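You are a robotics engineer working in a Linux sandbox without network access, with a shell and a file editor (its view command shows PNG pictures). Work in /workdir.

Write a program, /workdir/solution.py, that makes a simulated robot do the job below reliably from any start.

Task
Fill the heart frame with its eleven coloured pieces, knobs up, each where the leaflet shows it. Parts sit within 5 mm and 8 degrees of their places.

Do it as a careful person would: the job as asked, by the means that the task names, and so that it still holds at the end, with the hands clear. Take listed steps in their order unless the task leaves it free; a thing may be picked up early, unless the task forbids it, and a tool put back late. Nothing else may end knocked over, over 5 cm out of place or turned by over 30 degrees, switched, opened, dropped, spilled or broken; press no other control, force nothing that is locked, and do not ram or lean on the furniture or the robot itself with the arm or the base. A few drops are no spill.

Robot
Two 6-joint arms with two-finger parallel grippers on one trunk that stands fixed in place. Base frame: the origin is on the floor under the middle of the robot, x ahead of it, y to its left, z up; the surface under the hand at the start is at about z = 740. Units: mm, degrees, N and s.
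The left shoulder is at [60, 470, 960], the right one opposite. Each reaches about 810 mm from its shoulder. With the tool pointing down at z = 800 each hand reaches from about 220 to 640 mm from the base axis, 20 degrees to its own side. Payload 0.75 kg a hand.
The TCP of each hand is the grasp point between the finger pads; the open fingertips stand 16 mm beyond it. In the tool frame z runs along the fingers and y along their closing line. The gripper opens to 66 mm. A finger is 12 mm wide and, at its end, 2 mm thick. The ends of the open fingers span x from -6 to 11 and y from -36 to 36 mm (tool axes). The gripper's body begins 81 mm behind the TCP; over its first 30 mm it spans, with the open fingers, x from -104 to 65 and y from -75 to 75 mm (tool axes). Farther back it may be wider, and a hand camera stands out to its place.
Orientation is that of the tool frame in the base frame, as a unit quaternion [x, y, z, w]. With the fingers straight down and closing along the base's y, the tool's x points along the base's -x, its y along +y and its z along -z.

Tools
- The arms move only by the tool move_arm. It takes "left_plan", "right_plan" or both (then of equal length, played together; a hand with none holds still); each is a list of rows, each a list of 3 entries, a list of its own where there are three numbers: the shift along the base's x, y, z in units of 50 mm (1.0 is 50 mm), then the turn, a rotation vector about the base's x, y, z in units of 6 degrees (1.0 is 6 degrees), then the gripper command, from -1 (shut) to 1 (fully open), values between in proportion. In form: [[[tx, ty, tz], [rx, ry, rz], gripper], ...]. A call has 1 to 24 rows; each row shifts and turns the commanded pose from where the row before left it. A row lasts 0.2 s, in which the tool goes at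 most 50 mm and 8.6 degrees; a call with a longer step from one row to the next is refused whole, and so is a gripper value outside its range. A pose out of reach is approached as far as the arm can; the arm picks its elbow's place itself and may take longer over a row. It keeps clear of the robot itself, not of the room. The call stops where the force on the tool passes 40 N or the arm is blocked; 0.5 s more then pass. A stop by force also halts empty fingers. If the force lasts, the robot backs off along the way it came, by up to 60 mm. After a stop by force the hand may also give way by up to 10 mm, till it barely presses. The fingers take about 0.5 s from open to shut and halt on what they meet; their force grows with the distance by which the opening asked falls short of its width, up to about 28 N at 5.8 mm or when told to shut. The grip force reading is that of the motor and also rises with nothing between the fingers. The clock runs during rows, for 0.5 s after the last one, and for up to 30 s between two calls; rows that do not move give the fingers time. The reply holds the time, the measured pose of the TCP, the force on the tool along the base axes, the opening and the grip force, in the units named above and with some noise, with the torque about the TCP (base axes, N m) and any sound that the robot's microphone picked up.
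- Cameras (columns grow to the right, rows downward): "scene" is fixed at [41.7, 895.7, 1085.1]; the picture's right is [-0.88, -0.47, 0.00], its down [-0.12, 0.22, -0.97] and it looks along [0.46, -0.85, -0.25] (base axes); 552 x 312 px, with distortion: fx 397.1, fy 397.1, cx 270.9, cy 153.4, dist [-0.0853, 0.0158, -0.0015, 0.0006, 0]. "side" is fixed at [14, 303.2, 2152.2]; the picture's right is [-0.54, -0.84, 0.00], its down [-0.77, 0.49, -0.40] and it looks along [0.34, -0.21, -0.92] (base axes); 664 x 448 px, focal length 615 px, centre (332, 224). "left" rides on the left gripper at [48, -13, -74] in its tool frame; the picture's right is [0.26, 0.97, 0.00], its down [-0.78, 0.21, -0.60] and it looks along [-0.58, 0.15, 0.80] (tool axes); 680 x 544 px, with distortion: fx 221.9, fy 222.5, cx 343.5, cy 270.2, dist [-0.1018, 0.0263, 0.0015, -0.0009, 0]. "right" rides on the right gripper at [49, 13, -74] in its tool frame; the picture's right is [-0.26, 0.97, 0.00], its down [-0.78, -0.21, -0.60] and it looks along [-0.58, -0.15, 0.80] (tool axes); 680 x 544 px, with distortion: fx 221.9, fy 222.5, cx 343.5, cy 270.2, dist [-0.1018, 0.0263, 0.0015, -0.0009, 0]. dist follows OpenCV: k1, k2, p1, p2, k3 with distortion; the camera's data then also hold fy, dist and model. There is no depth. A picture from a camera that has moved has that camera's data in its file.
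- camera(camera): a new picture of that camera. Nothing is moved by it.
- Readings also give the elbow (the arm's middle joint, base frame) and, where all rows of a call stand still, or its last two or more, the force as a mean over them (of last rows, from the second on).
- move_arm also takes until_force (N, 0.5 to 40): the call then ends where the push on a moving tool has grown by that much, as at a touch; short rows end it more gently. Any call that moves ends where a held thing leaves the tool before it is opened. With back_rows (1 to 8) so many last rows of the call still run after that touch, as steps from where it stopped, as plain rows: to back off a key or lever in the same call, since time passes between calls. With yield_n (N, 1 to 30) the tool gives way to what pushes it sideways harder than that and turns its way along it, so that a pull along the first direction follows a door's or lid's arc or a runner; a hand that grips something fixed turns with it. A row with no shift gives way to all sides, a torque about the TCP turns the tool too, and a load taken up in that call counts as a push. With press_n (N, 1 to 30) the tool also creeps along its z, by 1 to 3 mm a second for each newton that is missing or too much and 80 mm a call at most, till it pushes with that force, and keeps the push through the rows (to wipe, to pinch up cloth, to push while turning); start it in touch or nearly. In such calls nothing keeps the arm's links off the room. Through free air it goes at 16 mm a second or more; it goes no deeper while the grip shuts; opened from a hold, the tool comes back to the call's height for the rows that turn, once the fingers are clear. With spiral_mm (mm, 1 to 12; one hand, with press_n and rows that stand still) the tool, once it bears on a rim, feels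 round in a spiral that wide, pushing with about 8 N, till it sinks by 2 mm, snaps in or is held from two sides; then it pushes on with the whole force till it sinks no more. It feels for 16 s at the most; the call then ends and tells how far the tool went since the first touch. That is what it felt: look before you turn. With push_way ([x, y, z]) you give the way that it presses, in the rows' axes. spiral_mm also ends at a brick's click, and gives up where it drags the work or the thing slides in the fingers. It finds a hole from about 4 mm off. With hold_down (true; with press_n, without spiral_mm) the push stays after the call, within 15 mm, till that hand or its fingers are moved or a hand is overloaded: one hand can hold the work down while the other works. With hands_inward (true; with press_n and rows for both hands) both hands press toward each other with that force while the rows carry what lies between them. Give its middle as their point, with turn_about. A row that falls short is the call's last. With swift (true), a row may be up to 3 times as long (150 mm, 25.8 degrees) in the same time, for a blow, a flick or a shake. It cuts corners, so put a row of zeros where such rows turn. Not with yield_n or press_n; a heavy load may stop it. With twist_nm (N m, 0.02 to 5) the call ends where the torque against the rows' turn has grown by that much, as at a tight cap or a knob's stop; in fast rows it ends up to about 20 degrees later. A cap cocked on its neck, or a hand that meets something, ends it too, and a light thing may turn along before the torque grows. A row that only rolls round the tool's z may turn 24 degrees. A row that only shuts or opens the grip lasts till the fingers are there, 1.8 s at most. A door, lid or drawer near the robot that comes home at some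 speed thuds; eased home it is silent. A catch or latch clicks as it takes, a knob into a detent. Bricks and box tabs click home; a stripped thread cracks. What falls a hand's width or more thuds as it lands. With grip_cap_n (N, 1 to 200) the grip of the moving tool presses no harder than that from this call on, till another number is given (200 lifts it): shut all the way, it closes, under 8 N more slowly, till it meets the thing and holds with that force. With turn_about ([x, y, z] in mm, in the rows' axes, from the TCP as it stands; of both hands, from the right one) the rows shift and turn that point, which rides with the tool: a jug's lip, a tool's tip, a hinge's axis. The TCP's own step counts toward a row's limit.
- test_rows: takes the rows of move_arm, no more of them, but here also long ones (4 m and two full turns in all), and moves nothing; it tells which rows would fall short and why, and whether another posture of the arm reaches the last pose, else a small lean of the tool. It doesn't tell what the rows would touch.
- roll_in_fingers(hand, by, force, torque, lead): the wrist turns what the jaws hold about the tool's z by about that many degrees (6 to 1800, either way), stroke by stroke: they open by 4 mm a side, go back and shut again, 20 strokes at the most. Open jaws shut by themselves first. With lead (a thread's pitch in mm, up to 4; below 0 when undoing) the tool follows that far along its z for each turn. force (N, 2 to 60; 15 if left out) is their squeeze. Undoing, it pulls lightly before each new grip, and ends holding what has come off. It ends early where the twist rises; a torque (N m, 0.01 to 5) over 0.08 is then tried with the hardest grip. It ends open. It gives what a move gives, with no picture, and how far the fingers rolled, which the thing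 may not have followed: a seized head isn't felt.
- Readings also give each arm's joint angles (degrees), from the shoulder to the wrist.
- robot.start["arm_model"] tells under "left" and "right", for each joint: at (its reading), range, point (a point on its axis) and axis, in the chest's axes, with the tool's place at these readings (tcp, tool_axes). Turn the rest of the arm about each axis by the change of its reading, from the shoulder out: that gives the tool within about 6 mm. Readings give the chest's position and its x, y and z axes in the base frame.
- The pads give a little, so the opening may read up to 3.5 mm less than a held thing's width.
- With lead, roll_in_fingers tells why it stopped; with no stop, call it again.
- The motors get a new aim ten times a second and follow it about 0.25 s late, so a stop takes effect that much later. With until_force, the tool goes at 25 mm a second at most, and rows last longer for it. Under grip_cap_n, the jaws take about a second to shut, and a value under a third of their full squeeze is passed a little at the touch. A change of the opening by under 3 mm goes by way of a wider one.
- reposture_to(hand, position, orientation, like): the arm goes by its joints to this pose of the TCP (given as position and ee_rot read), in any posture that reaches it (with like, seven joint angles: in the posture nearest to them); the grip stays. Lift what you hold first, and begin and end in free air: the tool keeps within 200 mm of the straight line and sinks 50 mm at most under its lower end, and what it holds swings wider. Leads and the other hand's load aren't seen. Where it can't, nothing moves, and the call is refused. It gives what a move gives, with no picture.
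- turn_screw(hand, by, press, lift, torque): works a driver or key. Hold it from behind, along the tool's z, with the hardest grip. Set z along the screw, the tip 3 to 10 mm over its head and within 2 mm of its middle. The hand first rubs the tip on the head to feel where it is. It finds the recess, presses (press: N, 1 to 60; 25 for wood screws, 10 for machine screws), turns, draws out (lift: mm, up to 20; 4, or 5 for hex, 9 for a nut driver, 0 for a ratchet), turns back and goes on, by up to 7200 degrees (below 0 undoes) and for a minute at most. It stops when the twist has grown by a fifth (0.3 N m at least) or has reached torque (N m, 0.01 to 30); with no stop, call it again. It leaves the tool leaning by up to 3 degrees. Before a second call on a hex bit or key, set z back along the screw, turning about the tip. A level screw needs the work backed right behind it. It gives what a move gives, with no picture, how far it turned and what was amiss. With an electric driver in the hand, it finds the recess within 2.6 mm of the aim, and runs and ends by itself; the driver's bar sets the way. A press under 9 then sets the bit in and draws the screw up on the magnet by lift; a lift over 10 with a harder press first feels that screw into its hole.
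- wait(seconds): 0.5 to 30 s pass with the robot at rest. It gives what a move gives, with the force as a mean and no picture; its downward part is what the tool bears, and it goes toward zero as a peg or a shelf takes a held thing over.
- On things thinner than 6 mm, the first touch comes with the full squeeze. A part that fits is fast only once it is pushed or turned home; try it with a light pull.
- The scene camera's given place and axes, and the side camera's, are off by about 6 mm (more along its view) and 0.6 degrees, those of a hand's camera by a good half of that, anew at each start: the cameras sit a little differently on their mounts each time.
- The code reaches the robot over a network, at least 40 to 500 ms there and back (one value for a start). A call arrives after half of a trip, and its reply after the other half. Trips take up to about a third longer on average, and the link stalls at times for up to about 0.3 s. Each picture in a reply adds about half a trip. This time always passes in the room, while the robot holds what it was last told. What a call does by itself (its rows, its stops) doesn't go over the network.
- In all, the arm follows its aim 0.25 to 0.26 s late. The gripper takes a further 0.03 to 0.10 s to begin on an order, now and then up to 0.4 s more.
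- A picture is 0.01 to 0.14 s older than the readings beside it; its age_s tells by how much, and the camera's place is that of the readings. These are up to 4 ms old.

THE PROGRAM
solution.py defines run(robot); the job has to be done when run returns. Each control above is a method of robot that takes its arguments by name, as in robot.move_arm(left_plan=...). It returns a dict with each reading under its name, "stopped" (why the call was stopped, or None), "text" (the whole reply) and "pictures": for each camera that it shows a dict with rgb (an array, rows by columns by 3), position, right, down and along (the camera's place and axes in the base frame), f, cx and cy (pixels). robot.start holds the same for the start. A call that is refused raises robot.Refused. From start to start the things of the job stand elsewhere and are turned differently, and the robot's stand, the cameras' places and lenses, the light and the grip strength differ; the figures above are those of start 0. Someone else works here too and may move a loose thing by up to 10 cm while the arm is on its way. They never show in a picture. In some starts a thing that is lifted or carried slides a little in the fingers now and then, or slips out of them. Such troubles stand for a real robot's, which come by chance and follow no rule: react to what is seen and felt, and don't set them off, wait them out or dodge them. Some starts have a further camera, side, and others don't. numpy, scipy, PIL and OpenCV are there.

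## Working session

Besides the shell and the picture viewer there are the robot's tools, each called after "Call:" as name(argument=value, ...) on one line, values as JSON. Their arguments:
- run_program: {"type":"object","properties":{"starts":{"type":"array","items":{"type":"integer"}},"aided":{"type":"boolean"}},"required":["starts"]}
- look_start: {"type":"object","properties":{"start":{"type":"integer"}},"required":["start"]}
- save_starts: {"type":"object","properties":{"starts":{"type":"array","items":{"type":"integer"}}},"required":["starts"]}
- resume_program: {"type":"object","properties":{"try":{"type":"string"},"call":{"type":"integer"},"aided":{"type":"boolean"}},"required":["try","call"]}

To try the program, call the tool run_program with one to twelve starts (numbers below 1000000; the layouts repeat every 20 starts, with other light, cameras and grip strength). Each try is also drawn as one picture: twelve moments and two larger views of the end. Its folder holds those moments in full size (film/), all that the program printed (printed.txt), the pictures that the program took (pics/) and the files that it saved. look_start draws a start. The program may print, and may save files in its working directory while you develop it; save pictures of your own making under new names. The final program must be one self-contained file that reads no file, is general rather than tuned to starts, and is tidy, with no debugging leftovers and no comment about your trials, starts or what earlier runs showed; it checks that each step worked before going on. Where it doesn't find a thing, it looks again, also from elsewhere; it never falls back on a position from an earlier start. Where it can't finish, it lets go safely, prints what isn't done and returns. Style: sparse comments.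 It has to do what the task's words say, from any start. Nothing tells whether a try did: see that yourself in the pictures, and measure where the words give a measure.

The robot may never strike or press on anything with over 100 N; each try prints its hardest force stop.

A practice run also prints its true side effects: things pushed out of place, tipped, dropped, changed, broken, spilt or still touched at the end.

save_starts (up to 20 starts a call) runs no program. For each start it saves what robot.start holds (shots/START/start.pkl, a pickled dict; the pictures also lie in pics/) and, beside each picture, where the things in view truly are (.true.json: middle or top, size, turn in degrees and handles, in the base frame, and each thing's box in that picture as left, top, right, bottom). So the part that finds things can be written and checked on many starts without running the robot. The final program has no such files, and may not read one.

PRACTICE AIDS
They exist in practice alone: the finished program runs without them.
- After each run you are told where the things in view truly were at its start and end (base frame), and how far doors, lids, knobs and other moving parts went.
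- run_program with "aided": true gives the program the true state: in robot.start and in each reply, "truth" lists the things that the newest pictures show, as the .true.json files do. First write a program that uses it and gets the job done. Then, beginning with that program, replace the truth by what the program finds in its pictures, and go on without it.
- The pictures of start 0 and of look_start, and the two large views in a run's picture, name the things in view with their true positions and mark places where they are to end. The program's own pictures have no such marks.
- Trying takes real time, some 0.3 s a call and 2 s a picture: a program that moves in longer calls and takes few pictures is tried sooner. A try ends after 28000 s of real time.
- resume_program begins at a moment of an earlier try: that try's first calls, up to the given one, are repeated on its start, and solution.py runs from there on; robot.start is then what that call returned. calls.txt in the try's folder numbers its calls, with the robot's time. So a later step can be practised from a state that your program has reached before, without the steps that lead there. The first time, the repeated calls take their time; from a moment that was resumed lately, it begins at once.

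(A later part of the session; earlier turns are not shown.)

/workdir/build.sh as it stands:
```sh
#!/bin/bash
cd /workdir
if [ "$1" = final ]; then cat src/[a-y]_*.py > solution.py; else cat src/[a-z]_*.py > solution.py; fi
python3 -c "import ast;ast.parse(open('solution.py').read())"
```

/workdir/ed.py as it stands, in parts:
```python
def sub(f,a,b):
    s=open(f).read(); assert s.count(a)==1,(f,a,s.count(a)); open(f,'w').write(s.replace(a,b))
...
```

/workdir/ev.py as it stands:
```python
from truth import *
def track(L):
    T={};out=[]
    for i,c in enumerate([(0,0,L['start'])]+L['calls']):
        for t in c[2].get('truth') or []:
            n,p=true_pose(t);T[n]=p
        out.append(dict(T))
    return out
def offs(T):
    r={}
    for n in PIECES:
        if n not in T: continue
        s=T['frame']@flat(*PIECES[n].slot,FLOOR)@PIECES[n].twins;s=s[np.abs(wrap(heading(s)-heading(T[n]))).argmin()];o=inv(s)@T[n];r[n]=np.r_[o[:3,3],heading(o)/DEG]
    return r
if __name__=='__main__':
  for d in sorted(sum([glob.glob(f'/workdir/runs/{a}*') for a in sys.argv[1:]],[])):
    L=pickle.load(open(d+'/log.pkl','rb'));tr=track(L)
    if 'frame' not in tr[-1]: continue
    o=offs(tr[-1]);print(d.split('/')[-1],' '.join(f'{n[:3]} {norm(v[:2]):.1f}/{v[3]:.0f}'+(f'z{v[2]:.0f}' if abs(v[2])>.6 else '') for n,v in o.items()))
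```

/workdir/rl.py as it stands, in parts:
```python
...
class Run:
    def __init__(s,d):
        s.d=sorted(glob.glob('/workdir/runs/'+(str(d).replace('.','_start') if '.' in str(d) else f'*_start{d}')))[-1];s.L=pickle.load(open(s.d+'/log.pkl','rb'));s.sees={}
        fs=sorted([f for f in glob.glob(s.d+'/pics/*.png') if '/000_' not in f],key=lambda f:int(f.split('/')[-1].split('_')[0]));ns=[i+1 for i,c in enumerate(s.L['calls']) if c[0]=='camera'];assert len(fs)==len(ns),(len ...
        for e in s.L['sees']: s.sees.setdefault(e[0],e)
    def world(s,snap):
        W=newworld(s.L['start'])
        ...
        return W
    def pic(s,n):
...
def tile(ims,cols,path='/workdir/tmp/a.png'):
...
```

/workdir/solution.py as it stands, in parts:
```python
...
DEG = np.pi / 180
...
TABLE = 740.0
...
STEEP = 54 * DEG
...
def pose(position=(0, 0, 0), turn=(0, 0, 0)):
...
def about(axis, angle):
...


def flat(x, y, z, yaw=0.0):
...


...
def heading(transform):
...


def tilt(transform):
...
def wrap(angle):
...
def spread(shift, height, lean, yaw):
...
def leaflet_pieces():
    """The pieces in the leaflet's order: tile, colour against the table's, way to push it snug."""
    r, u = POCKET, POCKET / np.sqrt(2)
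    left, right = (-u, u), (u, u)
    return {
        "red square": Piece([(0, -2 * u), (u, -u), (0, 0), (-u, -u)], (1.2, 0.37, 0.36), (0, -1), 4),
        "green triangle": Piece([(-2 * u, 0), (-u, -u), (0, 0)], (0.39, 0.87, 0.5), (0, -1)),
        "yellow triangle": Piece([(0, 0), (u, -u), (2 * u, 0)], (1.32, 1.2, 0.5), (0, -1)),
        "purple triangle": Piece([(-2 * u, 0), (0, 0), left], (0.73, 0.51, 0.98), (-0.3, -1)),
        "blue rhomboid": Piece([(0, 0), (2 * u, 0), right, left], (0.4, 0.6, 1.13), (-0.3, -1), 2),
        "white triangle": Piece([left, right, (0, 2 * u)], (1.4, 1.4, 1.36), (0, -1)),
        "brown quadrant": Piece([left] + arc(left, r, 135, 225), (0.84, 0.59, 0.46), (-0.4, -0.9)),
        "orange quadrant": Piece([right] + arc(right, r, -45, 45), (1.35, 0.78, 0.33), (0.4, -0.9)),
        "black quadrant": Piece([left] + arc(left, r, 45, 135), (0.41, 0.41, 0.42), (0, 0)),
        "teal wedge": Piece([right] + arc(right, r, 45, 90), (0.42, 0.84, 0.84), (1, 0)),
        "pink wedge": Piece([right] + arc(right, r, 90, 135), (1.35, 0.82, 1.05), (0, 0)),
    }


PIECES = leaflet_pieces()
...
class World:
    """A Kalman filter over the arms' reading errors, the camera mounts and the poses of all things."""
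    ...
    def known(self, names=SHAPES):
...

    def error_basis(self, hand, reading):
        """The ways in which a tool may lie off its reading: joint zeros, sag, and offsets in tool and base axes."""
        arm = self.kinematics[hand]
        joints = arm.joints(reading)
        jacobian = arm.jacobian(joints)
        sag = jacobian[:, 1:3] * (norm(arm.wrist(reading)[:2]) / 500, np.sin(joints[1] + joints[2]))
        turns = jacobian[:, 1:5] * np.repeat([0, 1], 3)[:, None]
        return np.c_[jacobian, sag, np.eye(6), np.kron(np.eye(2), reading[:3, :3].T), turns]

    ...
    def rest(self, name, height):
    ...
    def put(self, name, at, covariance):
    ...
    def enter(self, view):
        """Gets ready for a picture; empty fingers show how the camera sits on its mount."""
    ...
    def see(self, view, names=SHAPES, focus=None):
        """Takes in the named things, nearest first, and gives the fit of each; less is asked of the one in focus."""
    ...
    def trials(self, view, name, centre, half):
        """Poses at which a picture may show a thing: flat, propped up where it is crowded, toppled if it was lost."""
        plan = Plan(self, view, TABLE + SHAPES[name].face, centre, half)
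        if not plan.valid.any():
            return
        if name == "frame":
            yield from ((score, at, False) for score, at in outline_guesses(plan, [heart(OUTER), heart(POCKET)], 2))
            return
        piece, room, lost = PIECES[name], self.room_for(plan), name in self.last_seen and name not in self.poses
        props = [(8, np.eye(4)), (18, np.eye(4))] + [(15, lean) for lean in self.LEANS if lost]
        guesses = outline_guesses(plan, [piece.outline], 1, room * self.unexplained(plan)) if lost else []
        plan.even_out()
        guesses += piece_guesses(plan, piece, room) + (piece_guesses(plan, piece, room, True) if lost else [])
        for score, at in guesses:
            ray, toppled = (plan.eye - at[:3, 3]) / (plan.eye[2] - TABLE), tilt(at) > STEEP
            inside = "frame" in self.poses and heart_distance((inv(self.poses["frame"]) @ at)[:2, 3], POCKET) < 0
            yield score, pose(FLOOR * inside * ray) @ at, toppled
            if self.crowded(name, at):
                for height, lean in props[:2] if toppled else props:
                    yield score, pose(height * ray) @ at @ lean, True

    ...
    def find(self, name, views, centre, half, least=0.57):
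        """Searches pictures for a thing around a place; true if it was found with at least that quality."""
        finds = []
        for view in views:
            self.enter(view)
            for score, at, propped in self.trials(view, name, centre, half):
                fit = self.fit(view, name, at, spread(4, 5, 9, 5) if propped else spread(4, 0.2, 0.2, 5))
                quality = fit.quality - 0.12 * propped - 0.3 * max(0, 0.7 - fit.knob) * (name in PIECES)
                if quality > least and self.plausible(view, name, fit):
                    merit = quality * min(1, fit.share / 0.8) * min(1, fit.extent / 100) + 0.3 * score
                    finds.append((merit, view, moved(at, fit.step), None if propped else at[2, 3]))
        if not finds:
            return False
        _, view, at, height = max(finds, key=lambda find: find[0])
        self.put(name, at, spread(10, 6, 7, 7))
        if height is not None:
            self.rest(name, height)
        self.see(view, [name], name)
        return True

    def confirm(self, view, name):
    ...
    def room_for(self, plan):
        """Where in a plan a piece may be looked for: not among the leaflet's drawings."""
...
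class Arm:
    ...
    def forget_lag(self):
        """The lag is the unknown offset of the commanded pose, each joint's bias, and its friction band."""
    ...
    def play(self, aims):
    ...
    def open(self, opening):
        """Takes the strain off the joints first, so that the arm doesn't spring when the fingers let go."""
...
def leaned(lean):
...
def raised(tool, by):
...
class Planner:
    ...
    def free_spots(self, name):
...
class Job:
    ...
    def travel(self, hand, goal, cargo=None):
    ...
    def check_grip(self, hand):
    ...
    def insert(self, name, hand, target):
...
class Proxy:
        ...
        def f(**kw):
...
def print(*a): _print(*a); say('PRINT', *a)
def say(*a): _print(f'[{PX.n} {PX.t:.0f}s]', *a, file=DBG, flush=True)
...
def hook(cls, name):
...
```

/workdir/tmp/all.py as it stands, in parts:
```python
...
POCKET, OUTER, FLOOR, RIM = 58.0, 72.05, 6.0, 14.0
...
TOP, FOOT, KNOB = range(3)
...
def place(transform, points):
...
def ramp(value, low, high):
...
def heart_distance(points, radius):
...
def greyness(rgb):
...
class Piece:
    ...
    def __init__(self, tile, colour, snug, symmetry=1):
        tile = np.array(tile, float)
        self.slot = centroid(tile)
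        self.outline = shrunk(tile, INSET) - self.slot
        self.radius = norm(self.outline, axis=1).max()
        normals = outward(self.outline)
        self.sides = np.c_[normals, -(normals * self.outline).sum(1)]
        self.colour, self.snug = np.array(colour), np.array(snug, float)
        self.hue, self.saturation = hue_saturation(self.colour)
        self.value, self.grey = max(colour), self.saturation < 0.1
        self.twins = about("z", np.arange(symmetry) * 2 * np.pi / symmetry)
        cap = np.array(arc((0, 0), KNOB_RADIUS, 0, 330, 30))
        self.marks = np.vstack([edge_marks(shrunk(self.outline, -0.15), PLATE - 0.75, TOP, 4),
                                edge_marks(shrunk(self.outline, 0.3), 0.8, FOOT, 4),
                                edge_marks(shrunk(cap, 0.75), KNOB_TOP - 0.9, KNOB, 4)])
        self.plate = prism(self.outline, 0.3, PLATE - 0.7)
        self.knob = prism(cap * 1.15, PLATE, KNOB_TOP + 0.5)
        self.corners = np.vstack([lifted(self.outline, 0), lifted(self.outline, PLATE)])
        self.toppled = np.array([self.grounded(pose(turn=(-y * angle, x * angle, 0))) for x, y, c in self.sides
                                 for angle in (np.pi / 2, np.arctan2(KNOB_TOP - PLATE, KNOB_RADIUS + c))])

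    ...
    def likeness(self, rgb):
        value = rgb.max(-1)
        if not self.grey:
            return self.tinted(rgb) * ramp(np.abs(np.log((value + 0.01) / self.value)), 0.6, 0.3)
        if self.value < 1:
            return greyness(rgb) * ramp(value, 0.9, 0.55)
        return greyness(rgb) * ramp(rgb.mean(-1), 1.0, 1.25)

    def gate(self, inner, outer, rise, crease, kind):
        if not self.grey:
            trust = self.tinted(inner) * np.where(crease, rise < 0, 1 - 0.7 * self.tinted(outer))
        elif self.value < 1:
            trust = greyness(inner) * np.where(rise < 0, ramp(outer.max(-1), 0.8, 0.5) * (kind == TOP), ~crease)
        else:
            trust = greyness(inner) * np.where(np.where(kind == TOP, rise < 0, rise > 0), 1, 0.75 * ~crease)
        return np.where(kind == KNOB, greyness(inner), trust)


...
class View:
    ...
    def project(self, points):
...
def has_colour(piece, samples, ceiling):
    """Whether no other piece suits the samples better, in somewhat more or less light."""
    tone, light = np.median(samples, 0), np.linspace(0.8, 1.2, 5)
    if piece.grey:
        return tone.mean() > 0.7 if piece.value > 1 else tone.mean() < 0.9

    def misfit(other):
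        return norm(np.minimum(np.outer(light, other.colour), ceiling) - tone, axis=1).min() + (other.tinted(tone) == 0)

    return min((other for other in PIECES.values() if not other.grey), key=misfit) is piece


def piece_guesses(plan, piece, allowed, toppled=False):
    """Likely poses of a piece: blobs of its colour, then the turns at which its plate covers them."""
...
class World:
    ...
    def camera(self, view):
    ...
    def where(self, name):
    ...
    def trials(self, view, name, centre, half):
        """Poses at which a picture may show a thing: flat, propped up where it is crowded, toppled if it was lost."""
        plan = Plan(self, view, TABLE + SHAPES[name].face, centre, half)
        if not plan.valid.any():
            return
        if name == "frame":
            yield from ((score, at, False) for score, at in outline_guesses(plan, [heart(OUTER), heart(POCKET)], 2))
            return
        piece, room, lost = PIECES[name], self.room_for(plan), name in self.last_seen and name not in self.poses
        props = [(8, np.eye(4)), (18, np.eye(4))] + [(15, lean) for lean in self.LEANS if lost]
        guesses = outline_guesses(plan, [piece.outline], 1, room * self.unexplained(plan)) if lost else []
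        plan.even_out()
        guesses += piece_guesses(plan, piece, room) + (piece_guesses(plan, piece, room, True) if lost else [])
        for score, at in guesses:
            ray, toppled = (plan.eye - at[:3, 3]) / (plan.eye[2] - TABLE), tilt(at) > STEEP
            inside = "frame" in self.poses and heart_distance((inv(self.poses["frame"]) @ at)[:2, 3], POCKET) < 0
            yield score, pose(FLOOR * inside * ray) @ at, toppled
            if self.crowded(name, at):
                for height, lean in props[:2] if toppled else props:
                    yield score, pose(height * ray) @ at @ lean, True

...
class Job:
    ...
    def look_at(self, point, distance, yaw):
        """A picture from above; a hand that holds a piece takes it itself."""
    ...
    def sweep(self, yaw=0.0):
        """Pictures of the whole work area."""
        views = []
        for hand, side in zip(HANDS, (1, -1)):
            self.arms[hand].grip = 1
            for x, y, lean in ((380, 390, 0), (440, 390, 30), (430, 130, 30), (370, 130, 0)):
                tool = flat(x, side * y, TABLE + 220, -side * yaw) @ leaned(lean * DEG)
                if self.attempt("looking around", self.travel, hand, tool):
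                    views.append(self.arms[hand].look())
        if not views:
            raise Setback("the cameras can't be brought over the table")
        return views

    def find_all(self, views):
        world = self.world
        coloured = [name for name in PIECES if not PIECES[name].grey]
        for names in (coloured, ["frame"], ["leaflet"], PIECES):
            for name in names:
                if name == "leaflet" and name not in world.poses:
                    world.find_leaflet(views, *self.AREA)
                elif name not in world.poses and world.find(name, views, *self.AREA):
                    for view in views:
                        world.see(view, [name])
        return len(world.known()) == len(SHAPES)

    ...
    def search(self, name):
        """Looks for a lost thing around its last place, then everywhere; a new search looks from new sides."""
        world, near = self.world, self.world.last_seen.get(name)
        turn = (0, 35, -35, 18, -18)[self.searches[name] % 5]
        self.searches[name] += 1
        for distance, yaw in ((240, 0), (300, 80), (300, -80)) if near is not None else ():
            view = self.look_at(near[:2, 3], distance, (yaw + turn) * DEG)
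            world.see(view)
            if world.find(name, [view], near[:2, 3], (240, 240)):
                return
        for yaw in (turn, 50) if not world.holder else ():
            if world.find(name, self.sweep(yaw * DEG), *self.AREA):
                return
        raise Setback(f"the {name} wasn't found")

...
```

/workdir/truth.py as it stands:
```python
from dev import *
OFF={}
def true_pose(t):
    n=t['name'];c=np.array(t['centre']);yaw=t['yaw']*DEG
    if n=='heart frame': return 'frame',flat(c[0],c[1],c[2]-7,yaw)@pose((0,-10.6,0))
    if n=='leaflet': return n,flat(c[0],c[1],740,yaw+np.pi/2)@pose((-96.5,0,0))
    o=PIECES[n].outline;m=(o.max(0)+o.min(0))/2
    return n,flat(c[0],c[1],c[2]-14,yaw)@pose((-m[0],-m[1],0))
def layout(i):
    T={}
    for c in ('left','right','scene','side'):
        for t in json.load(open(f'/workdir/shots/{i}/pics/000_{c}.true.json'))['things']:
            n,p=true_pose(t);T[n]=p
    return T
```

```bash
cd /workdir && cat tmp/t11.out; cat ed.py; cat > tmp/e1.py <<'EOF'
import sys;sys.path.insert(0,'/workdir')
from ed import *
sub(W,'''        if not finds:
            return False
        _, view, at, height = max(finds, key=lambda find: find[0])
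        self.put(name, at, spread(10, 6, 7, 7))
        if height is not None:
            self.rest(name, height)
        self.see(view, [name], name)
        return True
''','''        best = 0, None
        for merit, view, at, height in sorted(finds, key=lambda find: -find[0])[:10]:
            others = [other for other in views if other is not view and self.lost(name)]
            backing = sum(self.backing(other, name, at, height is None) for other in others)
            if merit + backing > best[0] and (tilt(at) < STEEP or backing > 0.15):
                best = merit + backing, (view, at, height)
        if best[1] is None:
            return False
        view, at, height = best[1]
        self.put(name, at, spread(10, 6, 7, 7))
        if height is not None:
            self.rest(name, height)
        self.see(view, [name], name)
        return True

    def backing(self, view, name, at, propped):
        """How much a picture speaks for or against a thing's being at a pose."""
        self.enter(view)
        fit = self.fit(view, name, at, spread(2, 3, 4, 3) if propped else spread(2, 0.2, 0.2, 3))
        return (fit.quality - 0.55) * min(1, fit.share / 0.8) * min(1, fit.extent / 100)
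''')
sub(W,'''        piece, room, lost = PIECES[name], self.room_for(plan), name in self.last_seen and name not in self.poses
''','''        piece, room, lost = PIECES[name], self.room_for(plan), self.lost(name)
''')
sub(W,'''    def error_basis(self''','''    def lost(self, name):
        return name in self.last_seen and name not in self.poses

    def error_basis(self''')
EOF
python3 tmp/e1.py && ./build.sh
cat > tmp/lost7.py <<'EOF'
import sys;sys.path.insert(0,'/workdir')
from rl import *
from ev import track
import solution as S
ob=World.backing
def bk(s,view,name,at,p):
    r=ob(s,view,name,at,p)
    if VERB: print('     ',at[:3,3].round(0),round(heading(at)/DEG),round(tilt(at)/DEG),p,round(r,2))
    return r
World.backing=bk
VERB=len(sys.argv)>2
cases=[('013.28','blue rhomboid',(233,235)),('013.28','blue rhomboid',(278,280)),('013.28','white triangle',(426,428)),('013.28','white triangle',(426,428,431)),('013.37','white triangle',(229,232)),('013.37','white triangle',(229,232,235)),('013.34','white triangle',(306,308)),('013.34','white triangle',(306,308,311)),('013.32','white triangle',(298,300))]
R=Run('015.113');ns=[n for n in R.sees if n>60][:12]
cases+=[('015.113','green triangle',tuple(ns[i:i+2])) for i in (0,1,3,4,6,7,9,10)]
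for d,name,ns in eval('cases['+sys.argv[1]+']'):
    R=Run(d);TR=track(R.L)
    W,v=R.at(ns[-1]);views=[R.at(n)[1] for n in ns];n=ns[-1]
    if name in W.poses or W.holder: print('skip',d,ns);continue
    for v in views: W.see(v)
    T=TR[n];true=W.poses['frame']@inv(T['frame'])@T[name]
    tt=[t['tilt'] for t in R.L['calls'][n-1][2]['truth'] if t['name']==name]
    W.last_seen[name]=true;t=time.time();ok=W.find(name,views,true[:2,3]+(9,-7),(240,240))
    print(d,ns,name,'tilt',tt,ok,(np.r_[(W.poses[name]-true)[:3,3],wrap(heading(W.poses[name])-heading(true))/DEG,tilt(W.poses[name])/DEG].round(1)) if ok else '',round(time.time()-t,1),flush=True)
EOF
export OMP_NUM_THREADS=1; (python3 tmp/lost7.py 9: v > tmp/o2 2>&1 &); python3 tmp/lost7.py :9 v > tmp/o1 2>&1; sleep 10; cat tmp/o1
```

```text
def sub(f,a,b):
    s=open(f).read(); assert s.count(a)==1,(f,a,s.count(a)); open(f,'w').write(s.replace(a,b))
def between(f,a,b,new):
    s=open(f).read(); i=s.index(a); j=s.index(b,i) if b else len(s); open(f,'w').write(s[:i]+new+s[j:])
G,V,W,M,P,J,Z=['/workdir/src/'+n for n in 'a_geometry.py b_vision.py c_world.py d_motion.py e_planner.py f_job.py z_debug.py'.split()]
      [449.  36. 756.] 89 44 True 0.24
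      [449.  36. 756.] -91 44 True 0.24
      [449.  36. 754.] 88 44 True 0.25
      [449.  36. 754.] -92 44 True 0.25
      [449.  36. 756.] -94 44 True 0.25
      [449.  36. 756.] 86 44 True 0.25
      [449.  36. 755.] -94 44 True 0.25
      [449.  36. 755.] 86 44 True 0.25
      [449.  35. 760.] -92 45 True 0.31
      [449.  35. 760.] 88 45 True 0.31
013.28 (233, 235) blue rhomboid tilt [47] True [ 9.9 -0.4 -0.2  1.8 44.1] 22.5
      [449.  36. 756.] 86 44 True 0.25
      [449.  36. 756.] -94 44 True 0.25
      [449.  36. 755.] -92 44 True 0.25
      [449.  36. 755.] 88 44 True 0.25
      [449.  36. 755.] 86 44 True 0.25
      [449.  36. 755.] -94 44 True 0.25
      [449.  36. 756.] 88 44 True 0.25
      [449.  36. 756.] -92 44 True 0.25
      [450.  36. 760.] 88 45 True 0.32
      [450.  36. 760.] -92 45 True 0.32
013.28 (278, 280) blue rhomboid tilt [47] True [  10.1   -0.4    0.8 -178.9   44.1] 19.5
      [508.  55. 761.] -94 128 True 0.3
      [502.  53. 767.] -93 129 True 0.28
      [512. -14. 777.] -66 126 True 0.22
      [381.  13. 755.] 104 19 True 0.11
      [381.  13. 756.] 104 19 True 0.11
      [381.  13. 756.] 104 19 True 0.14
      [499.  48. 777.] -90 131 True -0.22
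      [381.  14. 755.] 104 19 True 0.1
      [381.  13. 756.] 104 19 True 0.11
      [521. -13. 768.] -67 126 True 0.29
013.28 (426, 428) white triangle tilt [21] True [128.8  29.5  13.4 163.8 127.4] 23.2
      [501.  54. 768.] -92 129 True 0.16
      [501.  54. 768.] -92 129 True 0.22
      [507.  55. 761.] -93 128 True 0.3
      [507.  55. 761.] -93 128 True 0.23
      [381.  14. 755.] 104 19 True 0.11
      [381.  14. 755.] 104 19 True 0.09
      [381.  13. 756.] 104 19 True 0.11
      [381.  13. 756.] 104 19 True 0.09
      [381.  13. 756.] 104 19 True 0.14
      [381.  13. 756.] 104 19 True 0.09
      [495.  52. 776.] -91 131 True -0.19
      [495.  52. 776.] -91 131 True -0.22
      [381.  14. 755.] 104 19 True 0.1
      [381.  14. 755.] 104 19 True 0.06
      [381.  13. 756.] 104 19 True 0.11
      [381.  13. 756.] 104 19 True 0.09
      [382.  17. 753.] 105 20 True 0.2
      [382.  17. 753.] 105 20 True 0.08
013.28 (426, 428, 431) white triangle tilt [21] True [121.8  40.    8.4 162.2 127.6] 24.9
      [453. -22. 746.] -91 0 False 0.03
      [454. -22. 744.] -90 1 True 0.08
      [453. -22. 746.] -89 4 True 0.08
      [451. -20. 753.] -85 18 True 0.07
      [451. -23. 751.] -98 23 True 0.03
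      [452. -21. 746.] -91 0 False 0.32
      [493.  92. 763.] 128 117 True -0.08
      [452. -21. 746.] -90 0 False 0.32
      [504.  67. 765.] 117 115 True -0.14
      [503.  52. 761.] -91 94 True -0.09
013.37 (229, 232) white triangle tilt [0] True [-0.4  0.4  0.2 -0.1  0. ] 21.0
      [454. -22. 745.] -91 0 False 0.04
      [454. -22. 745.] -91 0 False -0.0
      [454. -22. 744.] -90 1 True 0.08
      [454. -22. 744.] -90 1 True 0.14
      [453. -22. 746.] -89 4 True 0.08
      [453. -22. 746.] -89 4 True 0.14
      [355.  45. 775.] -137 122 True -0.0
      [355.  45. 775.] -137 122 True 0.26
      [322.  23. 764.] 101 124 True -0.0
      [322.  23. 764.] 101 124 True 0.12
      [326.  21. 771.] 102 124 True -0.0
      [326.  21. 771.] 102 124 True 0.07
      [364.  50. 780.] -14 123 True -0.0
      [364.  50. 780.] -14 123 True -0.01
      [331.  18. 779.] 104 123 True -0.0
      [331.  18. 779.] 104 123 True -0.05
      [359.  54. 770.] -12 123 True -0.0
      [359.  54. 770.] -12 123 True 0.04
      [451. -20. 752.] -85 17 True 0.07
      [451. -20. 752.] -85 17 True 0.14
013.37 (229, 232, 235) white triangle tilt [0] True [ 0.3  1.1 -2.4  0.   0.4] 26.6
      [ 290. -147.  779.] -37 111 True 0.13
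      [ 364. -105.  747.] -69 0 False 0.18
      [ 289. -149.  772.] -35 111 True 0.12
      [ 365. -106.  747.] -69 6 True 0.11
      [ 364. -105.  746.] -69 0 False 0.18
      [ 364. -105.  750.] -69 5 True 0.12
      [ 364. -105.  746.] -68 0 False 0.18
      [398.   5. 761.] 145 77 True 0.14
      [ 367. -104.  749.] -73 31 True 0.17
      [ 367. -104.  749.] -72 31 True 0.15
013.34 (306, 308) white triangle tilt [17] True [-1.4 -1.1 -3.8  1.2  0. ] 19.5
      [ 236. -111.  757.] -41 114 True -0.0
      [ 236. -111.  757.] -41 114 True 0.27
      [ 240. -110.  765.] -39 113 True -0.0
      [ 240. -110.  765.] -39 113 True 0.22
      [ 363. -106.  746.] -68 0 False 0.18
      [ 363. -106.  746.] -68 0 False 0.12
      [ 245. -110.  774.] -38 113 True 0.01
      [ 245. -110.  774.] -38 113 True 0.19
      [ 290. -147.  779.] -41 111 True 0.14
      [ 290. -147.  779.] -41 111 True 0.24
      [ 363. -106.  746.] -68 0 False 0.18
      [ 363. -106.  746.] -68 0 False 0.12
      [ 364. -106.  746.] -69 0 False 0.17
      [ 364. -106.  746.] -69 0 False 0.16
      [ 289. -150.  772.] -38 111 True 0.12
      [ 289. -150.  772.] -38 111 True 0.23
      [ 365. -106.  747.] -69 6 True 0.11
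      [ 365. -106.  747.] -69 6 True 0.11
      [ 364. -106.  752.] -68 2 True 0.16
      [ 364. -106.  752.] -68 2 True 0.17
013.34 (306, 308, 311) white triangle tilt [17] True [-75.  -39.5  34.3  28.4 111.3] 22.2
      [ 459. -101.  746.] -92 0 False 0.06
      [ 504. -190.  761.] 81 95 True 0.1
      [ 495. -186.  761.] 48 85 True 0.13
      [485. -19. 760.] 133 74 True 0.13
      [ 459. -102.  743.] -92 1 True 0.07
      [ 458. -101.  750.] -92 2 True 0.06
      [499. -17. 759.] 134 107 True 0.13
      [487. -22. 762.] 149 77 True 0.18
013.32 (298, 300) white triangle tilt [0] True [-0.  -0.1  0.2  0.2  0. ] 11.3
```

```bash
cd /workdir && cat tmp/o2 | grep -v '^     '; cat tmp/t11.out; cat > tmp/v1.py <<'EOF'
import sys;sys.path.insert(0,'/workdir')
from rl import *
ims=[]
for d,n,ps in (('013.28',426,[(508,55,761),(512,-14,777),(381,13,755)]),('013.28',428,[(508,55,761),(512,-14,777),(381,13,755)]),('013.34',308,[(290,-147,779),(364,-105,747),(236,-111,757)]),('013.34',311,[(290,-147,779),(364,-105,747),(236,-111,757)])):
    R=Run(d);W,v=R.at(n);W.see(v);im=R.pic(n)['rgb'][...,::-1].copy()
    for p in v.project(place(inv(W.camera(v)),np.array(ps,float))): cv2.circle(im,tuple(int(x) for x in p),4,(0,0,255),1)
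    ims.append(im)
tile(ims,2)
EOF
python3 tmp/v1.py
```

```text
015.113 (66, 69) green triangle tilt [126] True [  7.6   0.2  21.5 150.1 123.9] 12.0
015.113 (69, 72) green triangle tilt [126] False  9.0
015.113 (110, 113) green triangle tilt [126] True [  7.9  -0.3  21.6 150.2 124.4] 8.6
015.113 (113, 116) green triangle tilt [126] True [  7.8  -0.3  21.6 150.3 124.5] 11.6
015.113 (154, 157) green triangle tilt [126] True [  8.3   0.8  23.2 151.7 125.2] 14.6
015.113 (157, 159) green triangle tilt [126] False  11.9
015.113 (197, 200) green triangle tilt [126] True [  6.6  -2.4  27.2 152.2 127.3] 12.3
015.113 (200, 203) green triangle tilt [126] False  7.3
009.25 38s fra5 lea0 red3 gre7 yel7 pur3 blu10 whi2 bro2 ora10 bla7 tea9 pin6
009.26 36s fra6 lea9 red7 gre9 yel7 pur7 blu9 whi8 bro7 ora10 bla8 tea9 pin7
009.27 36s fra1 lea3 red0 gre2 yel1 pur1 blu2 whi4 bro1 ora2 bla1 tea2 pin2
009.28 36s fra4 lea8 red4 gre6 yel4 pur2 blu5 whi2 bro3 ora5 bla4 tea7 pin3
009.29 42s fra4 lea8 red5 gre2 yel3 pur4 blu2 whi6 bro5 ora2 bla3 tea2 pin4
009.30 40s fra3 lea3 red2 gre4 yel2 pur2 blu3 whi6 bro2 ora3 bla3 tea2 pin4
009.31 38s fra4 lea1 red4 gre6 yel5 pur5 blu6 whi4 bro3 ora6 bla6 tea6 pin6
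009.44 37s fra1 lea4 red0 gre0 yel2 pur1 blu1 whi4 bro1 ora0 bla1 tea1 pin0
010.32 41s fra1 lea3 red3 gre3 yel1 pur3 blu2 whi3 bro1 ora1 bla1 tea0 pin3
010.33 36s fra1 lea6 red2 gre1 yel1 pur2 blu2 whi0 bro0 ora2 bla1 tea0 pin2
010.34 71s fra6 lea3 red7 gre8 yel6 pur9 blu7 whi8 bro5 ora8 bla6 tea6 pin7
010.35 68s fra6 lea8 red6 gre6 yel4 pur6 blu5 whi4 bro6 ora5 bla6 tea5 pin7
010.36 67s fra5 lea11 red4 gre5 yel5 pur5 blu4 whi7 bro4 ora5 bla5 tea5 pin3
010.37 71s fra0 lea9 red2 gre1 yel1 pur2 blu1 whi0 bro1 ora2 bla1 tea4 pin0
010.38 52s fra3 lea2 red3 gre4 yel3 pur3 blu4 whi7 bro3 ora4 bla2 tea3 pin5
010.39 52s fra2 lea5 red3 gre4 yel1 pur3 blu2 whi2 bro0 ora3 bla2 tea2 pin3
```

View /workdir/tmp/a.png

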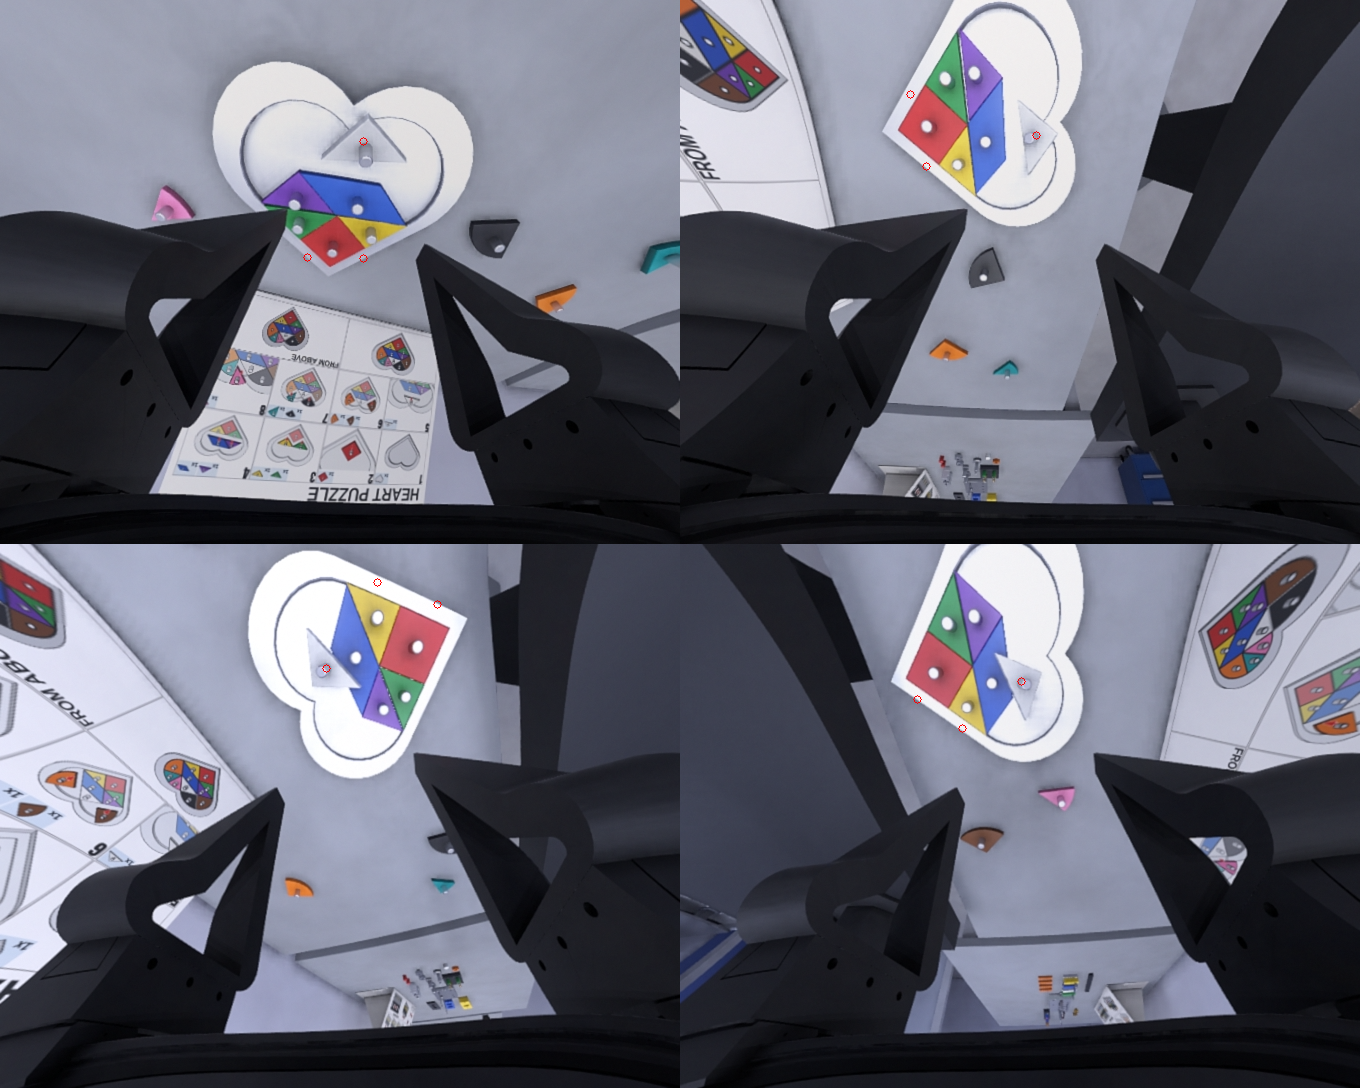

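```bash
cd /workdir && cat > tmp/e2.py <<'EOF'
import sys;sys.path.insert(0,'/workdir')
from ed import *
sub(W,'''        guesses += piece_guesses(plan, piece, room) + (piece_guesses(plan, piece, room, True) if lost else [])
''','''        guesses += piece_guesses(plan, piece, room)
        if lost and piece.white and "frame" in self.poses:
            # The white rim itself looks like a white piece on its edge.
            room = room * (heart_distance(place(inv(self.poses["frame"]), plan.points), OUTER) > 8)
        guesses += piece_guesses(plan, piece, room, toppled=True) if lost else []
''')
sub(G,'''        self.value, self.grey = max(colour), self.saturation < 0.1
''','''        self.value, self.grey = max(colour), self.saturation < 0.1
        self.white = self.grey and self.value > 1
''')
sub(G,'''        if self.value < 1:
            return greyness(rgb) * ramp(value, 0.9, 0.55)
        return greyness(rgb) * ramp(rgb.mean(-1), 1.0, 1.25)
''','''        return greyness(rgb) * (ramp(rgb.mean(-1), 1.0, 1.25) if self.white else ramp(value, 0.9, 0.55))
''')
sub(G,'''        elif self.value < 1:
            trust = greyness(inner) * np.where(rise < 0, ramp(outer.max(-1), 0.8, 0.5) * (kind == TOP), ~crease)
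        else:
            trust = greyness(inner) * np.where(np.where(kind == TOP, rise < 0, rise > 0), 1, 0.75 * ~crease)
''','''        elif self.white:
            trust = greyness(inner) * np.where(np.where(kind == TOP, rise < 0, rise > 0), 1, 0.75 * ~crease)
        else:
            trust = greyness(inner) * np.where(rise < 0, ramp(outer.max(-1), 0.8, 0.5) * (kind == TOP), ~crease)
''')
sub(V,'tone.mean() > 0.7 if piece.value > 1 else','tone.mean() > 0.7 if piece.white else')
sub(J,'''        for distance, yaw in ((240, 0), (300, 80), (300, -80)) if near is not None else ():
            view = self.look_at(near[:2, 3], distance, (yaw + turn) * DEG)
            world.see(view)
            if world.find(name, [view], near[:2, 3], (240, 240)):
                return
''','''        views = []
        for distance, yaw in ((240, 0), (240, 80), (300, -80)) if near is not None else ():
            views.append(self.look_at(near[:2, 3], distance, (yaw + turn) * DEG))
            world.see(views[-1])
            if len(views) > 1 and world.find(name, views, near[:2, 3], (240, 240)):
                return
''')
sub(W,'''        self.see(view, [name], name)
        return True
''','''        self.see(view, [name], name)
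        for other in views:
            if other is not view:
                self.see(other, [name])
        return True
''')
sub(J,'''                elif name not in world.poses and world.find(name, views, *self.AREA):
                    for view in views:
                        world.see(view, [name])
''','''                elif name not in world.poses:
                    world.find(name, views, *self.AREA)
''')
EOF
python3 tmp/e2.py && ./build.sh
export OMP_NUM_THREADS=1; (python3 tmp/lost7.py 9: > tmp/o2 2>&1 &); python3 tmp/lost7.py :9 > tmp/o1 2>&1; cat tmp/o1 tmp/o2
```

```text
013.28 (233, 235) blue rhomboid tilt [47] True [10.  -0.8  3.6  0.6 45.1] 11.5
013.28 (278, 280) blue rhomboid tilt [47] True [  10.4   -0.8    4.  -179.5   45.1] 11.8
013.28 (426, 428) white triangle tilt [21] True [-4.7 -1.3  2.6 -0.7 19. ] 10.8
013.28 (426, 428, 431) white triangle tilt [21] True [-4.1 -1.5 -0.1 -0.8 18.9] 13.6
013.37 (229, 232) white triangle tilt [0] True [-0.6  0.9  0.2 -0.1  0. ] 14.0
013.37 (229, 232, 235) white triangle tilt [0] True [-0.8  1.6 -1.3  0.   0.8] 23.6
013.34 (306, 308) white triangle tilt [17] True [-1.8 -0.6 -3.8  1.1  0. ] 16.2
013.34 (306, 308, 311) white triangle tilt [17] True [-1.6  0.  -3.8  0.7  0. ] 26.2
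013.32 (298, 300) white triangle tilt [0] True [0.3 0.4 0.2 0.2 0. ] 16.1
015.113 (66, 69) green triangle tilt [126] True [  7.7   0.   24.1 150.1 123.7] 5.5
015.113 (69, 72) green triangle tilt [126] False  4.6
015.113 (110, 113) green triangle tilt [126] True [  7.6  -0.2  24.3 149.5 123.5] 5.9
015.113 (113, 116) green triangle tilt [126] True [  8.9  -0.1  19.7 151.  125.1] 5.5
015.113 (154, 157) green triangle tilt [126] True [  8.6   0.7  23.  152.  125.6] 7.1
015.113 (157, 159) green triangle tilt [126] False  5.1
015.113 (197, 200) green triangle tilt [126] True [  7.5  -1.   24.8 151.7 126. ] 7.7
015.113 (200, 203) green triangle tilt [126] False  4.8
```

Call:
run_program(starts=[113], aided=true)

```text
start 113: the program ran to its end; ended at 770 s after 433 calls; force stops 0; side effects: none; picture: runs/016_start113/film.png
truly, at the start (base frame, mm): heart frame middle [439.0, -84.0, 747.0], turned -80.0 degrees; red square middle [658.0, -363.0, 754.0], turned 87.0 degrees; yellow triangle middle [340.0, 136.0, 754.0], turned -2.0 degrees; blue rhomboid middle [551.0, 330.0, 754.0], turned -90.0 degrees; white triangle middle [425.0, -432.0, 754.0], turned -174.0 degrees; green triangle middle [575.0, 152.0, 754.0], turned -129.0 degrees; purple triangle middle [448.0, -316.0, 754.0], turned 85.0 degrees; orange quadrant middle [407.0, 313.0, 754.0], turned 158.0 degrees; teal wedge middle [302.0, 233.0, 754.0], turned 65.0 degrees; pink wedge middle [543.0, -295.0, 754.0], turned -45.0 degrees; black quadrant middle [459.0, 145.0, 754.0], turned 61.0 degrees; brown quadrant middle [335.0, -300.0, 754.0], turned 8.0 degrees; leaflet middle [749.0, -46.0, 873.0], turned -91.0 degrees
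truly, at the end (base frame, mm): heart frame middle [439.0, -84.0, 747.0], turned -80.0 degrees; red square middle [388.0, -92.0, 760.0], turned 100.0 degrees; yellow triangle middle [414.0, -129.0, 760.0], turned -81.0 degrees; blue rhomboid middle [451.0, -101.0, 760.0], turned -81.0 degrees; white triangle middle [488.0, -75.0, 760.0], turned -81.0 degrees; green triangle middle [401.0, -49.0, 760.0], turned -81.0 degrees; purple triangle middle [441.0, -41.0, 760.0], turned -81.0 degrees; orange quadrant middle [480.0, -148.0, 760.0], turned -81.0 degrees; teal wedge middle [508.0, -135.0, 760.0], turned -81.0 degrees; pink wedge middle [502.0, -93.0, 760.0], turned -80.0 degrees; black quadrant middle [491.0, -33.0, 760.0], turned -80.0 degrees; brown quadrant middle [458.0, -9.0, 760.0], turned -80.0 degrees
   !! 360 stopped in row 11 (left hand): the held thing left the tool; the commanded pose is now the measured one
teal wedge: the left arm was stopped (stopped in row 11 (left hand): the held thing left the tool; the commanded pose is now the measured one)
All eleven pieces are in place.
```

```bash
cd /workdir && python3 ev.py 016; cp -r src tmp/src_016; cat > tmp/sab2.py <<'EOF'


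# ---- fault injection (dev only): tip a held piece over and drop it
DONE = set()
RNG = np.random.default_rng()
FLIP = list(RNG.permutation(list(PIECES))[:4])
@hook(Job, 'insert')
def _(f, s, name, hand, target):
    if name in FLIP and name not in DONE:
        DONE.add(name)
        w, a = s.world, s.arms[hand]
        spots = s.planner.free_spots(name); sh = a.kinematics.shoulder
        others = np.array([w.where(n)[:3, 3] for n in w.known(['frame', *PIECES]) if n != name])
        cost = np.abs(norm(spots[:, :2] - sh[:2], axis=1) - 500) / 3 + RNG.uniform(0, 25, len(spots)) + np.abs(spots[:, 0] - 420) / 4
        spot = spots[cost.argmin()]
        tool = flat(*spot[:2], TABLE + 125, np.arctan2(spot[1] - sh[1], spot[0] - sh[0])) @ leaned(0)
        s.travel(hand, tool, name)
        aim = a.aim; angle = RNG.uniform(85, 110)
        say('PRINT SABOTAGE flip', name, spot, angle)
        aims = [aim @ about('y', -k * DEG) for k in np.linspace(8, angle, 13)]
        try:
            a.play(aims); a.grip = 0.2; a.play([a.aim] * 4)
        except Setback as e: say('PRINT', e)
        a.grip = 1
        a.play([raised(t, 30) for t in aims[::-1]] + [aim]); a.grip = -1; a.play([a.aim] * 4)
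        a.forget_lag()
        s.check_grip(hand)
    return f(s, name, hand, target)
EOF
./build.sh && cat tmp/sab2.py >> solution.py && python3 -c "import ast;ast.parse(open('solution.py').read())"
```

```text
016_start113 red 1.0/-0 gre 0.3/-1 yel 1.7/-1 pur 1.2/-1 blu 2.0/-1 whi 1.1/-1 bro 1.4/0 ora 1.2/-1 bla 0.6/0 tea 1.1/-1 pin 1.1/0
```

Call:
run_program(starts=[120,121,122], aided=true)

```text
start 120: the program ran to its end; ended at 1125 s after 668 calls; force stops 0; side effects: none; picture: runs/017_start120/film.png
truly, at the start (base frame, mm): heart frame middle [413.0, 13.0, 747.0], turned -94.0 degrees; red square middle [665.0, -305.0, 754.0], turned 166.0 degrees; yellow triangle middle [328.0, 198.0, 754.0], turned -15.0 degrees; blue rhomboid middle [522.0, 451.0, 754.0], turned 150.0 degrees; white triangle middle [458.0, -205.0, 754.0], turned 127.0 degrees; green triangle middle [570.0, 203.0, 754.0], turned -107.0 degrees; purple triangle middle [551.0, -240.0, 754.0], turned -110.0 degrees; orange quadrant middle [602.0, 329.0, 754.0], turned 0.0 degrees; teal wedge middle [324.0, 341.0, 754.0], turned -73.0 degrees; pink wedge middle [609.0, -456.0, 754.0], turned 93.0 degrees; black quadrant middle [440.0, 210.0, 754.0], turned -94.0 degrees; brown quadrant middle [352.0, -268.0, 754.0], turned -111.0 degrees
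truly, at the end (base frame, mm): heart frame middle [413.0, 13.0, 747.0], turned -94.0 degrees; red square middle [361.0, 17.0, 760.0], turned 86.0 degrees; yellow triangle middle [379.0, -26.0, 760.0], turned -94.0 degrees; blue rhomboid middle [421.0, -9.0, 760.0], turned 86.0 degrees; white triangle middle [463.0, 11.0, 760.0], turned -94.0 degrees; green triangle middle [384.0, 56.0, 760.0], turned -94.0 degrees; purple triangle middle [424.0, 53.0, 760.0], turned -94.0 degrees; orange quadrant middle [439.0, -60.0, 760.0], turned -92.0 degrees; teal wedge middle [469.0, -53.0, 760.0], turned -94.0 degrees; pink wedge middle [471.0, -10.0, 760.0], turned -93.0 degrees; black quadrant middle [475.0, 50.0, 760.0], turned -93.0 degrees; brown quadrant middle [448.0, 81.0, 760.0], turned -94.0 degrees
red square: the right arm was stopped (out of reach)
red square: the right arm was stopped (out of reach)
red square: there is no clear way
red square: the right arm was stopped (out of reach)
red square: the right arm was stopped (out of reach)
red square: the right arm was stopped (out of reach)
red square: the right arm was stopped (out of reach)
red square: the right arm was stopped (out of reach)
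green triangle: the right arm was stopped (out of reach)
green triangle: the right arm was stopped (out of reach)
green triangle: the right arm was stopped (out of reach)
green triangle: the right arm was stopped (out of reach)
green triangle: the right arm was stopped (out of reach)
green triangle: the right arm was stopped (out of reach)
green triangle: the right arm was stopped (out of reach)
green triangle: the right arm was stopped (out of reach)
yellow triangle: the right arm was stopped (out of reach)
yellow triangle: the right arm was stopped (out of reach)
yellow triangle: the right arm was stopped (out of reach)
yellow triangle: the right arm was stopped (out of reach)
yellow triangle: the right arm was stopped (out of reach)
yellow triangle: the right arm was stopped (out of reach)
yellow triangle: the right arm was stopped (out of reach)
yellow triangle: the right arm was stopped (out of reach)
purple triangle: the right arm was stopped (out of reach)
purple triangle: the right arm was stopped (out of reach)
purple triangle: the right arm was stopped (out of reach)
purple triangle: the right arm was stopped (out of reach)
purple triangle: there is no clear way
purple triangle: there is no clear way
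purple triangle: there is no clear way
purple triangle: there is no clear way
blue rhomboid: there is no clear way
blue rhomboid: there is no clear way
blue rhomboid: there is no clear way
blue rhomboid: there is no clear way
blue rhomboid: there is no clear way
blue rhomboid: there is no clear way
blue rhomboid: there is no clear way
blue rhomboid: there is no clear way
white triangle: the right arm was stopped (out of reach)
brown quadrant: it isn't where it was
black quadrant: the left arm was stopped (out of reach)
yellow triangle: the left arm was stopped (out of reach)
All eleven pieces are in place.

start 121: the program ran to its end; ended at 821 s after 512 calls; force stops 0; side effects: none; picture: runs/017_start121/film.png
truly, at the start (base frame, mm): heart frame middle [405.0, 42.0, 747.0], turned -171.0 degrees; red square middle [525.0, -362.0, 754.0], turned 85.0 degrees; yellow triangle middle [311.0, 279.0, 754.0], turned 24.0 degrees; blue rhomboid middle [334.0, 418.0, 754.0], turned -110.0 degrees; white triangle middle [341.0, -328.0, 754.0], turned 154.0 degrees; green triangle middle [534.0, 264.0, 754.0], turned -75.0 degrees; purple triangle middle [461.0, -152.0, 754.0], turned -5.0 degrees; orange quadrant middle [690.0, 379.0, 754.0], turned 47.0 degrees; teal wedge middle [536.0, 435.0, 754.0], turned 168.0 degrees; pink wedge middle [530.0, -227.0, 754.0], turned 80.0 degrees; black quadrant middle [427.0, 290.0, 754.0], turned -99.0 degrees; brown quadrant middle [296.0, -189.0, 754.0], turned -159.0 degrees
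truly, at the end (base frame, mm): heart frame middle [405.0, 43.0, 747.0], turned -171.0 degrees; red square middle [397.0, 95.0, 760.0], turned 99.0 degrees; yellow triangle middle [360.0, 68.0, 760.0], turned -171.0 degrees; blue rhomboid middle [387.0, 32.0, 760.0], turned -171.0 degrees; white triangle middle [414.0, -5.0, 760.0], turned -171.0 degrees; green triangle middle [440.0, 81.0, 760.0], turned -171.0 degrees; purple triangle middle [448.0, 40.0, 760.0], turned -171.0 degrees; orange quadrant middle [342.0, 4.0, 760.0], turned -170.0 degrees; teal wedge middle [355.0, -24.0, 760.0], turned -169.0 degrees; pink wedge middle [396.0, -18.0, 760.0], turned -171.0 degrees; black quadrant middle [455.0, -8.0, 760.0], turned -172.0 degrees; brown quadrant middle [479.0, 24.0, 760.0], turned -171.0 degrees
red square: it slipped out
purple triangle: it slipped out
purple triangle: it isn't where it was
purple triangle: it can't be made out in the fingers
black quadrant: the left arm was stopped (out of reach)
black quadrant: it isn't where it was
pink wedge: it slipped out
All eleven pieces are in place.

start 122: the program ran to its end; ended at 962 s after 535 calls; force stops 0; side effects: none; picture: runs/017_start122/film.png
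truly, at the start (base frame, mm): heart frame middle [460.0, -38.0, 747.0], turned -94.0 degrees; red square middle [605.0, -452.0, 754.0], turned 133.0 degrees; yellow triangle middle [397.0, 174.0, 754.0], turned -13.0 degrees; blue rhomboid middle [348.0, 398.0, 754.0], turned -170.0 degrees; white triangle middle [346.0, -475.0, 754.0], turned 105.0 degrees; green triangle middle [567.0, 173.0, 754.0], turned -102.0 degrees; purple triangle middle [573.0, -301.0, 754.0], turned 171.0 degrees; orange quadrant middle [306.0, 265.0, 754.0], turned 163.0 degrees; teal wedge middle [434.0, 300.0, 754.0], turned 91.0 degrees; pink wedge middle [538.0, -215.0, 754.0], turned -73.0 degrees; black quadrant middle [526.0, 365.0, 754.0], turned 60.0 degrees; brown quadrant middle [375.0, -235.0, 754.0], turned 103.0 degrees
truly, at the end (base frame, mm): heart frame middle [460.0, -38.0, 747.0], turned -94.0 degrees; red square middle [408.0, -35.0, 760.0], turned 176.0 degrees; yellow triangle middle [426.0, -77.0, 760.0], turned -94.0 degrees; blue rhomboid middle [468.0, -58.0, 760.0], turned -94.0 degrees; white triangle middle [510.0, -41.0, 760.0], turned -94.0 degrees; green triangle middle [432.0, 4.0, 760.0], turned -94.0 degrees; purple triangle middle [473.0, 3.0, 760.0], turned -93.0 degrees; orange quadrant middle [510.0, -191.0, 751.0], turned 91.0 degrees; teal wedge middle [516.0, -102.0, 760.0], turned -93.0 degrees; pink wedge middle [518.0, -61.0, 760.0], turned -93.0 degrees; black quadrant middle [523.0, -1.0, 760.0], turned -94.0 degrees; brown quadrant middle [496.0, 29.0, 760.0], turned -95.0 degrees
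green triangle: the left arm was stopped (out of reach)
blue rhomboid: it isn't where it was
blue rhomboid: the left arm was stopped (out of reach)
orange quadrant: the right arm was stopped (out of reach)
orange quadrant: it has toppled and can't be taken
orange quadrant: it has toppled and can't be taken
orange quadrant: it has toppled and can't be taken
orange quadrant: it has toppled and can't be taken
orange quadrant: it has toppled and can't be taken
orange quadrant: it has toppled and can't be taken
teal wedge: the right arm was stopped (out of reach)
orange quadrant: it has toppled and can't be taken
orange quadrant: it has toppled and can't be taken
orange quadrant: it has toppled and can't be taken
orange quadrant: it has toppled and can't be taken
orange quadrant: it has toppled and can't be taken
orange quadrant: it has toppled and can't be taken
orange quadrant: it has toppled and can't be taken
orange quadrant: it has toppled and can't be taken
orange quadrant: it has toppled and can't be taken
orange quadrant: it has toppled and can't be taken
orange quadrant: it has toppled and can't be taken
orange quadrant: it has toppled and can't be taken
orange quadrant: it has toppled and can't be taken
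orange quadrant: it has toppled and can't be taken
orange quadrant: it has toppled and can't be taken
orange quadrant: it has toppled and can't be taken
Not in place: orange quadrant
```

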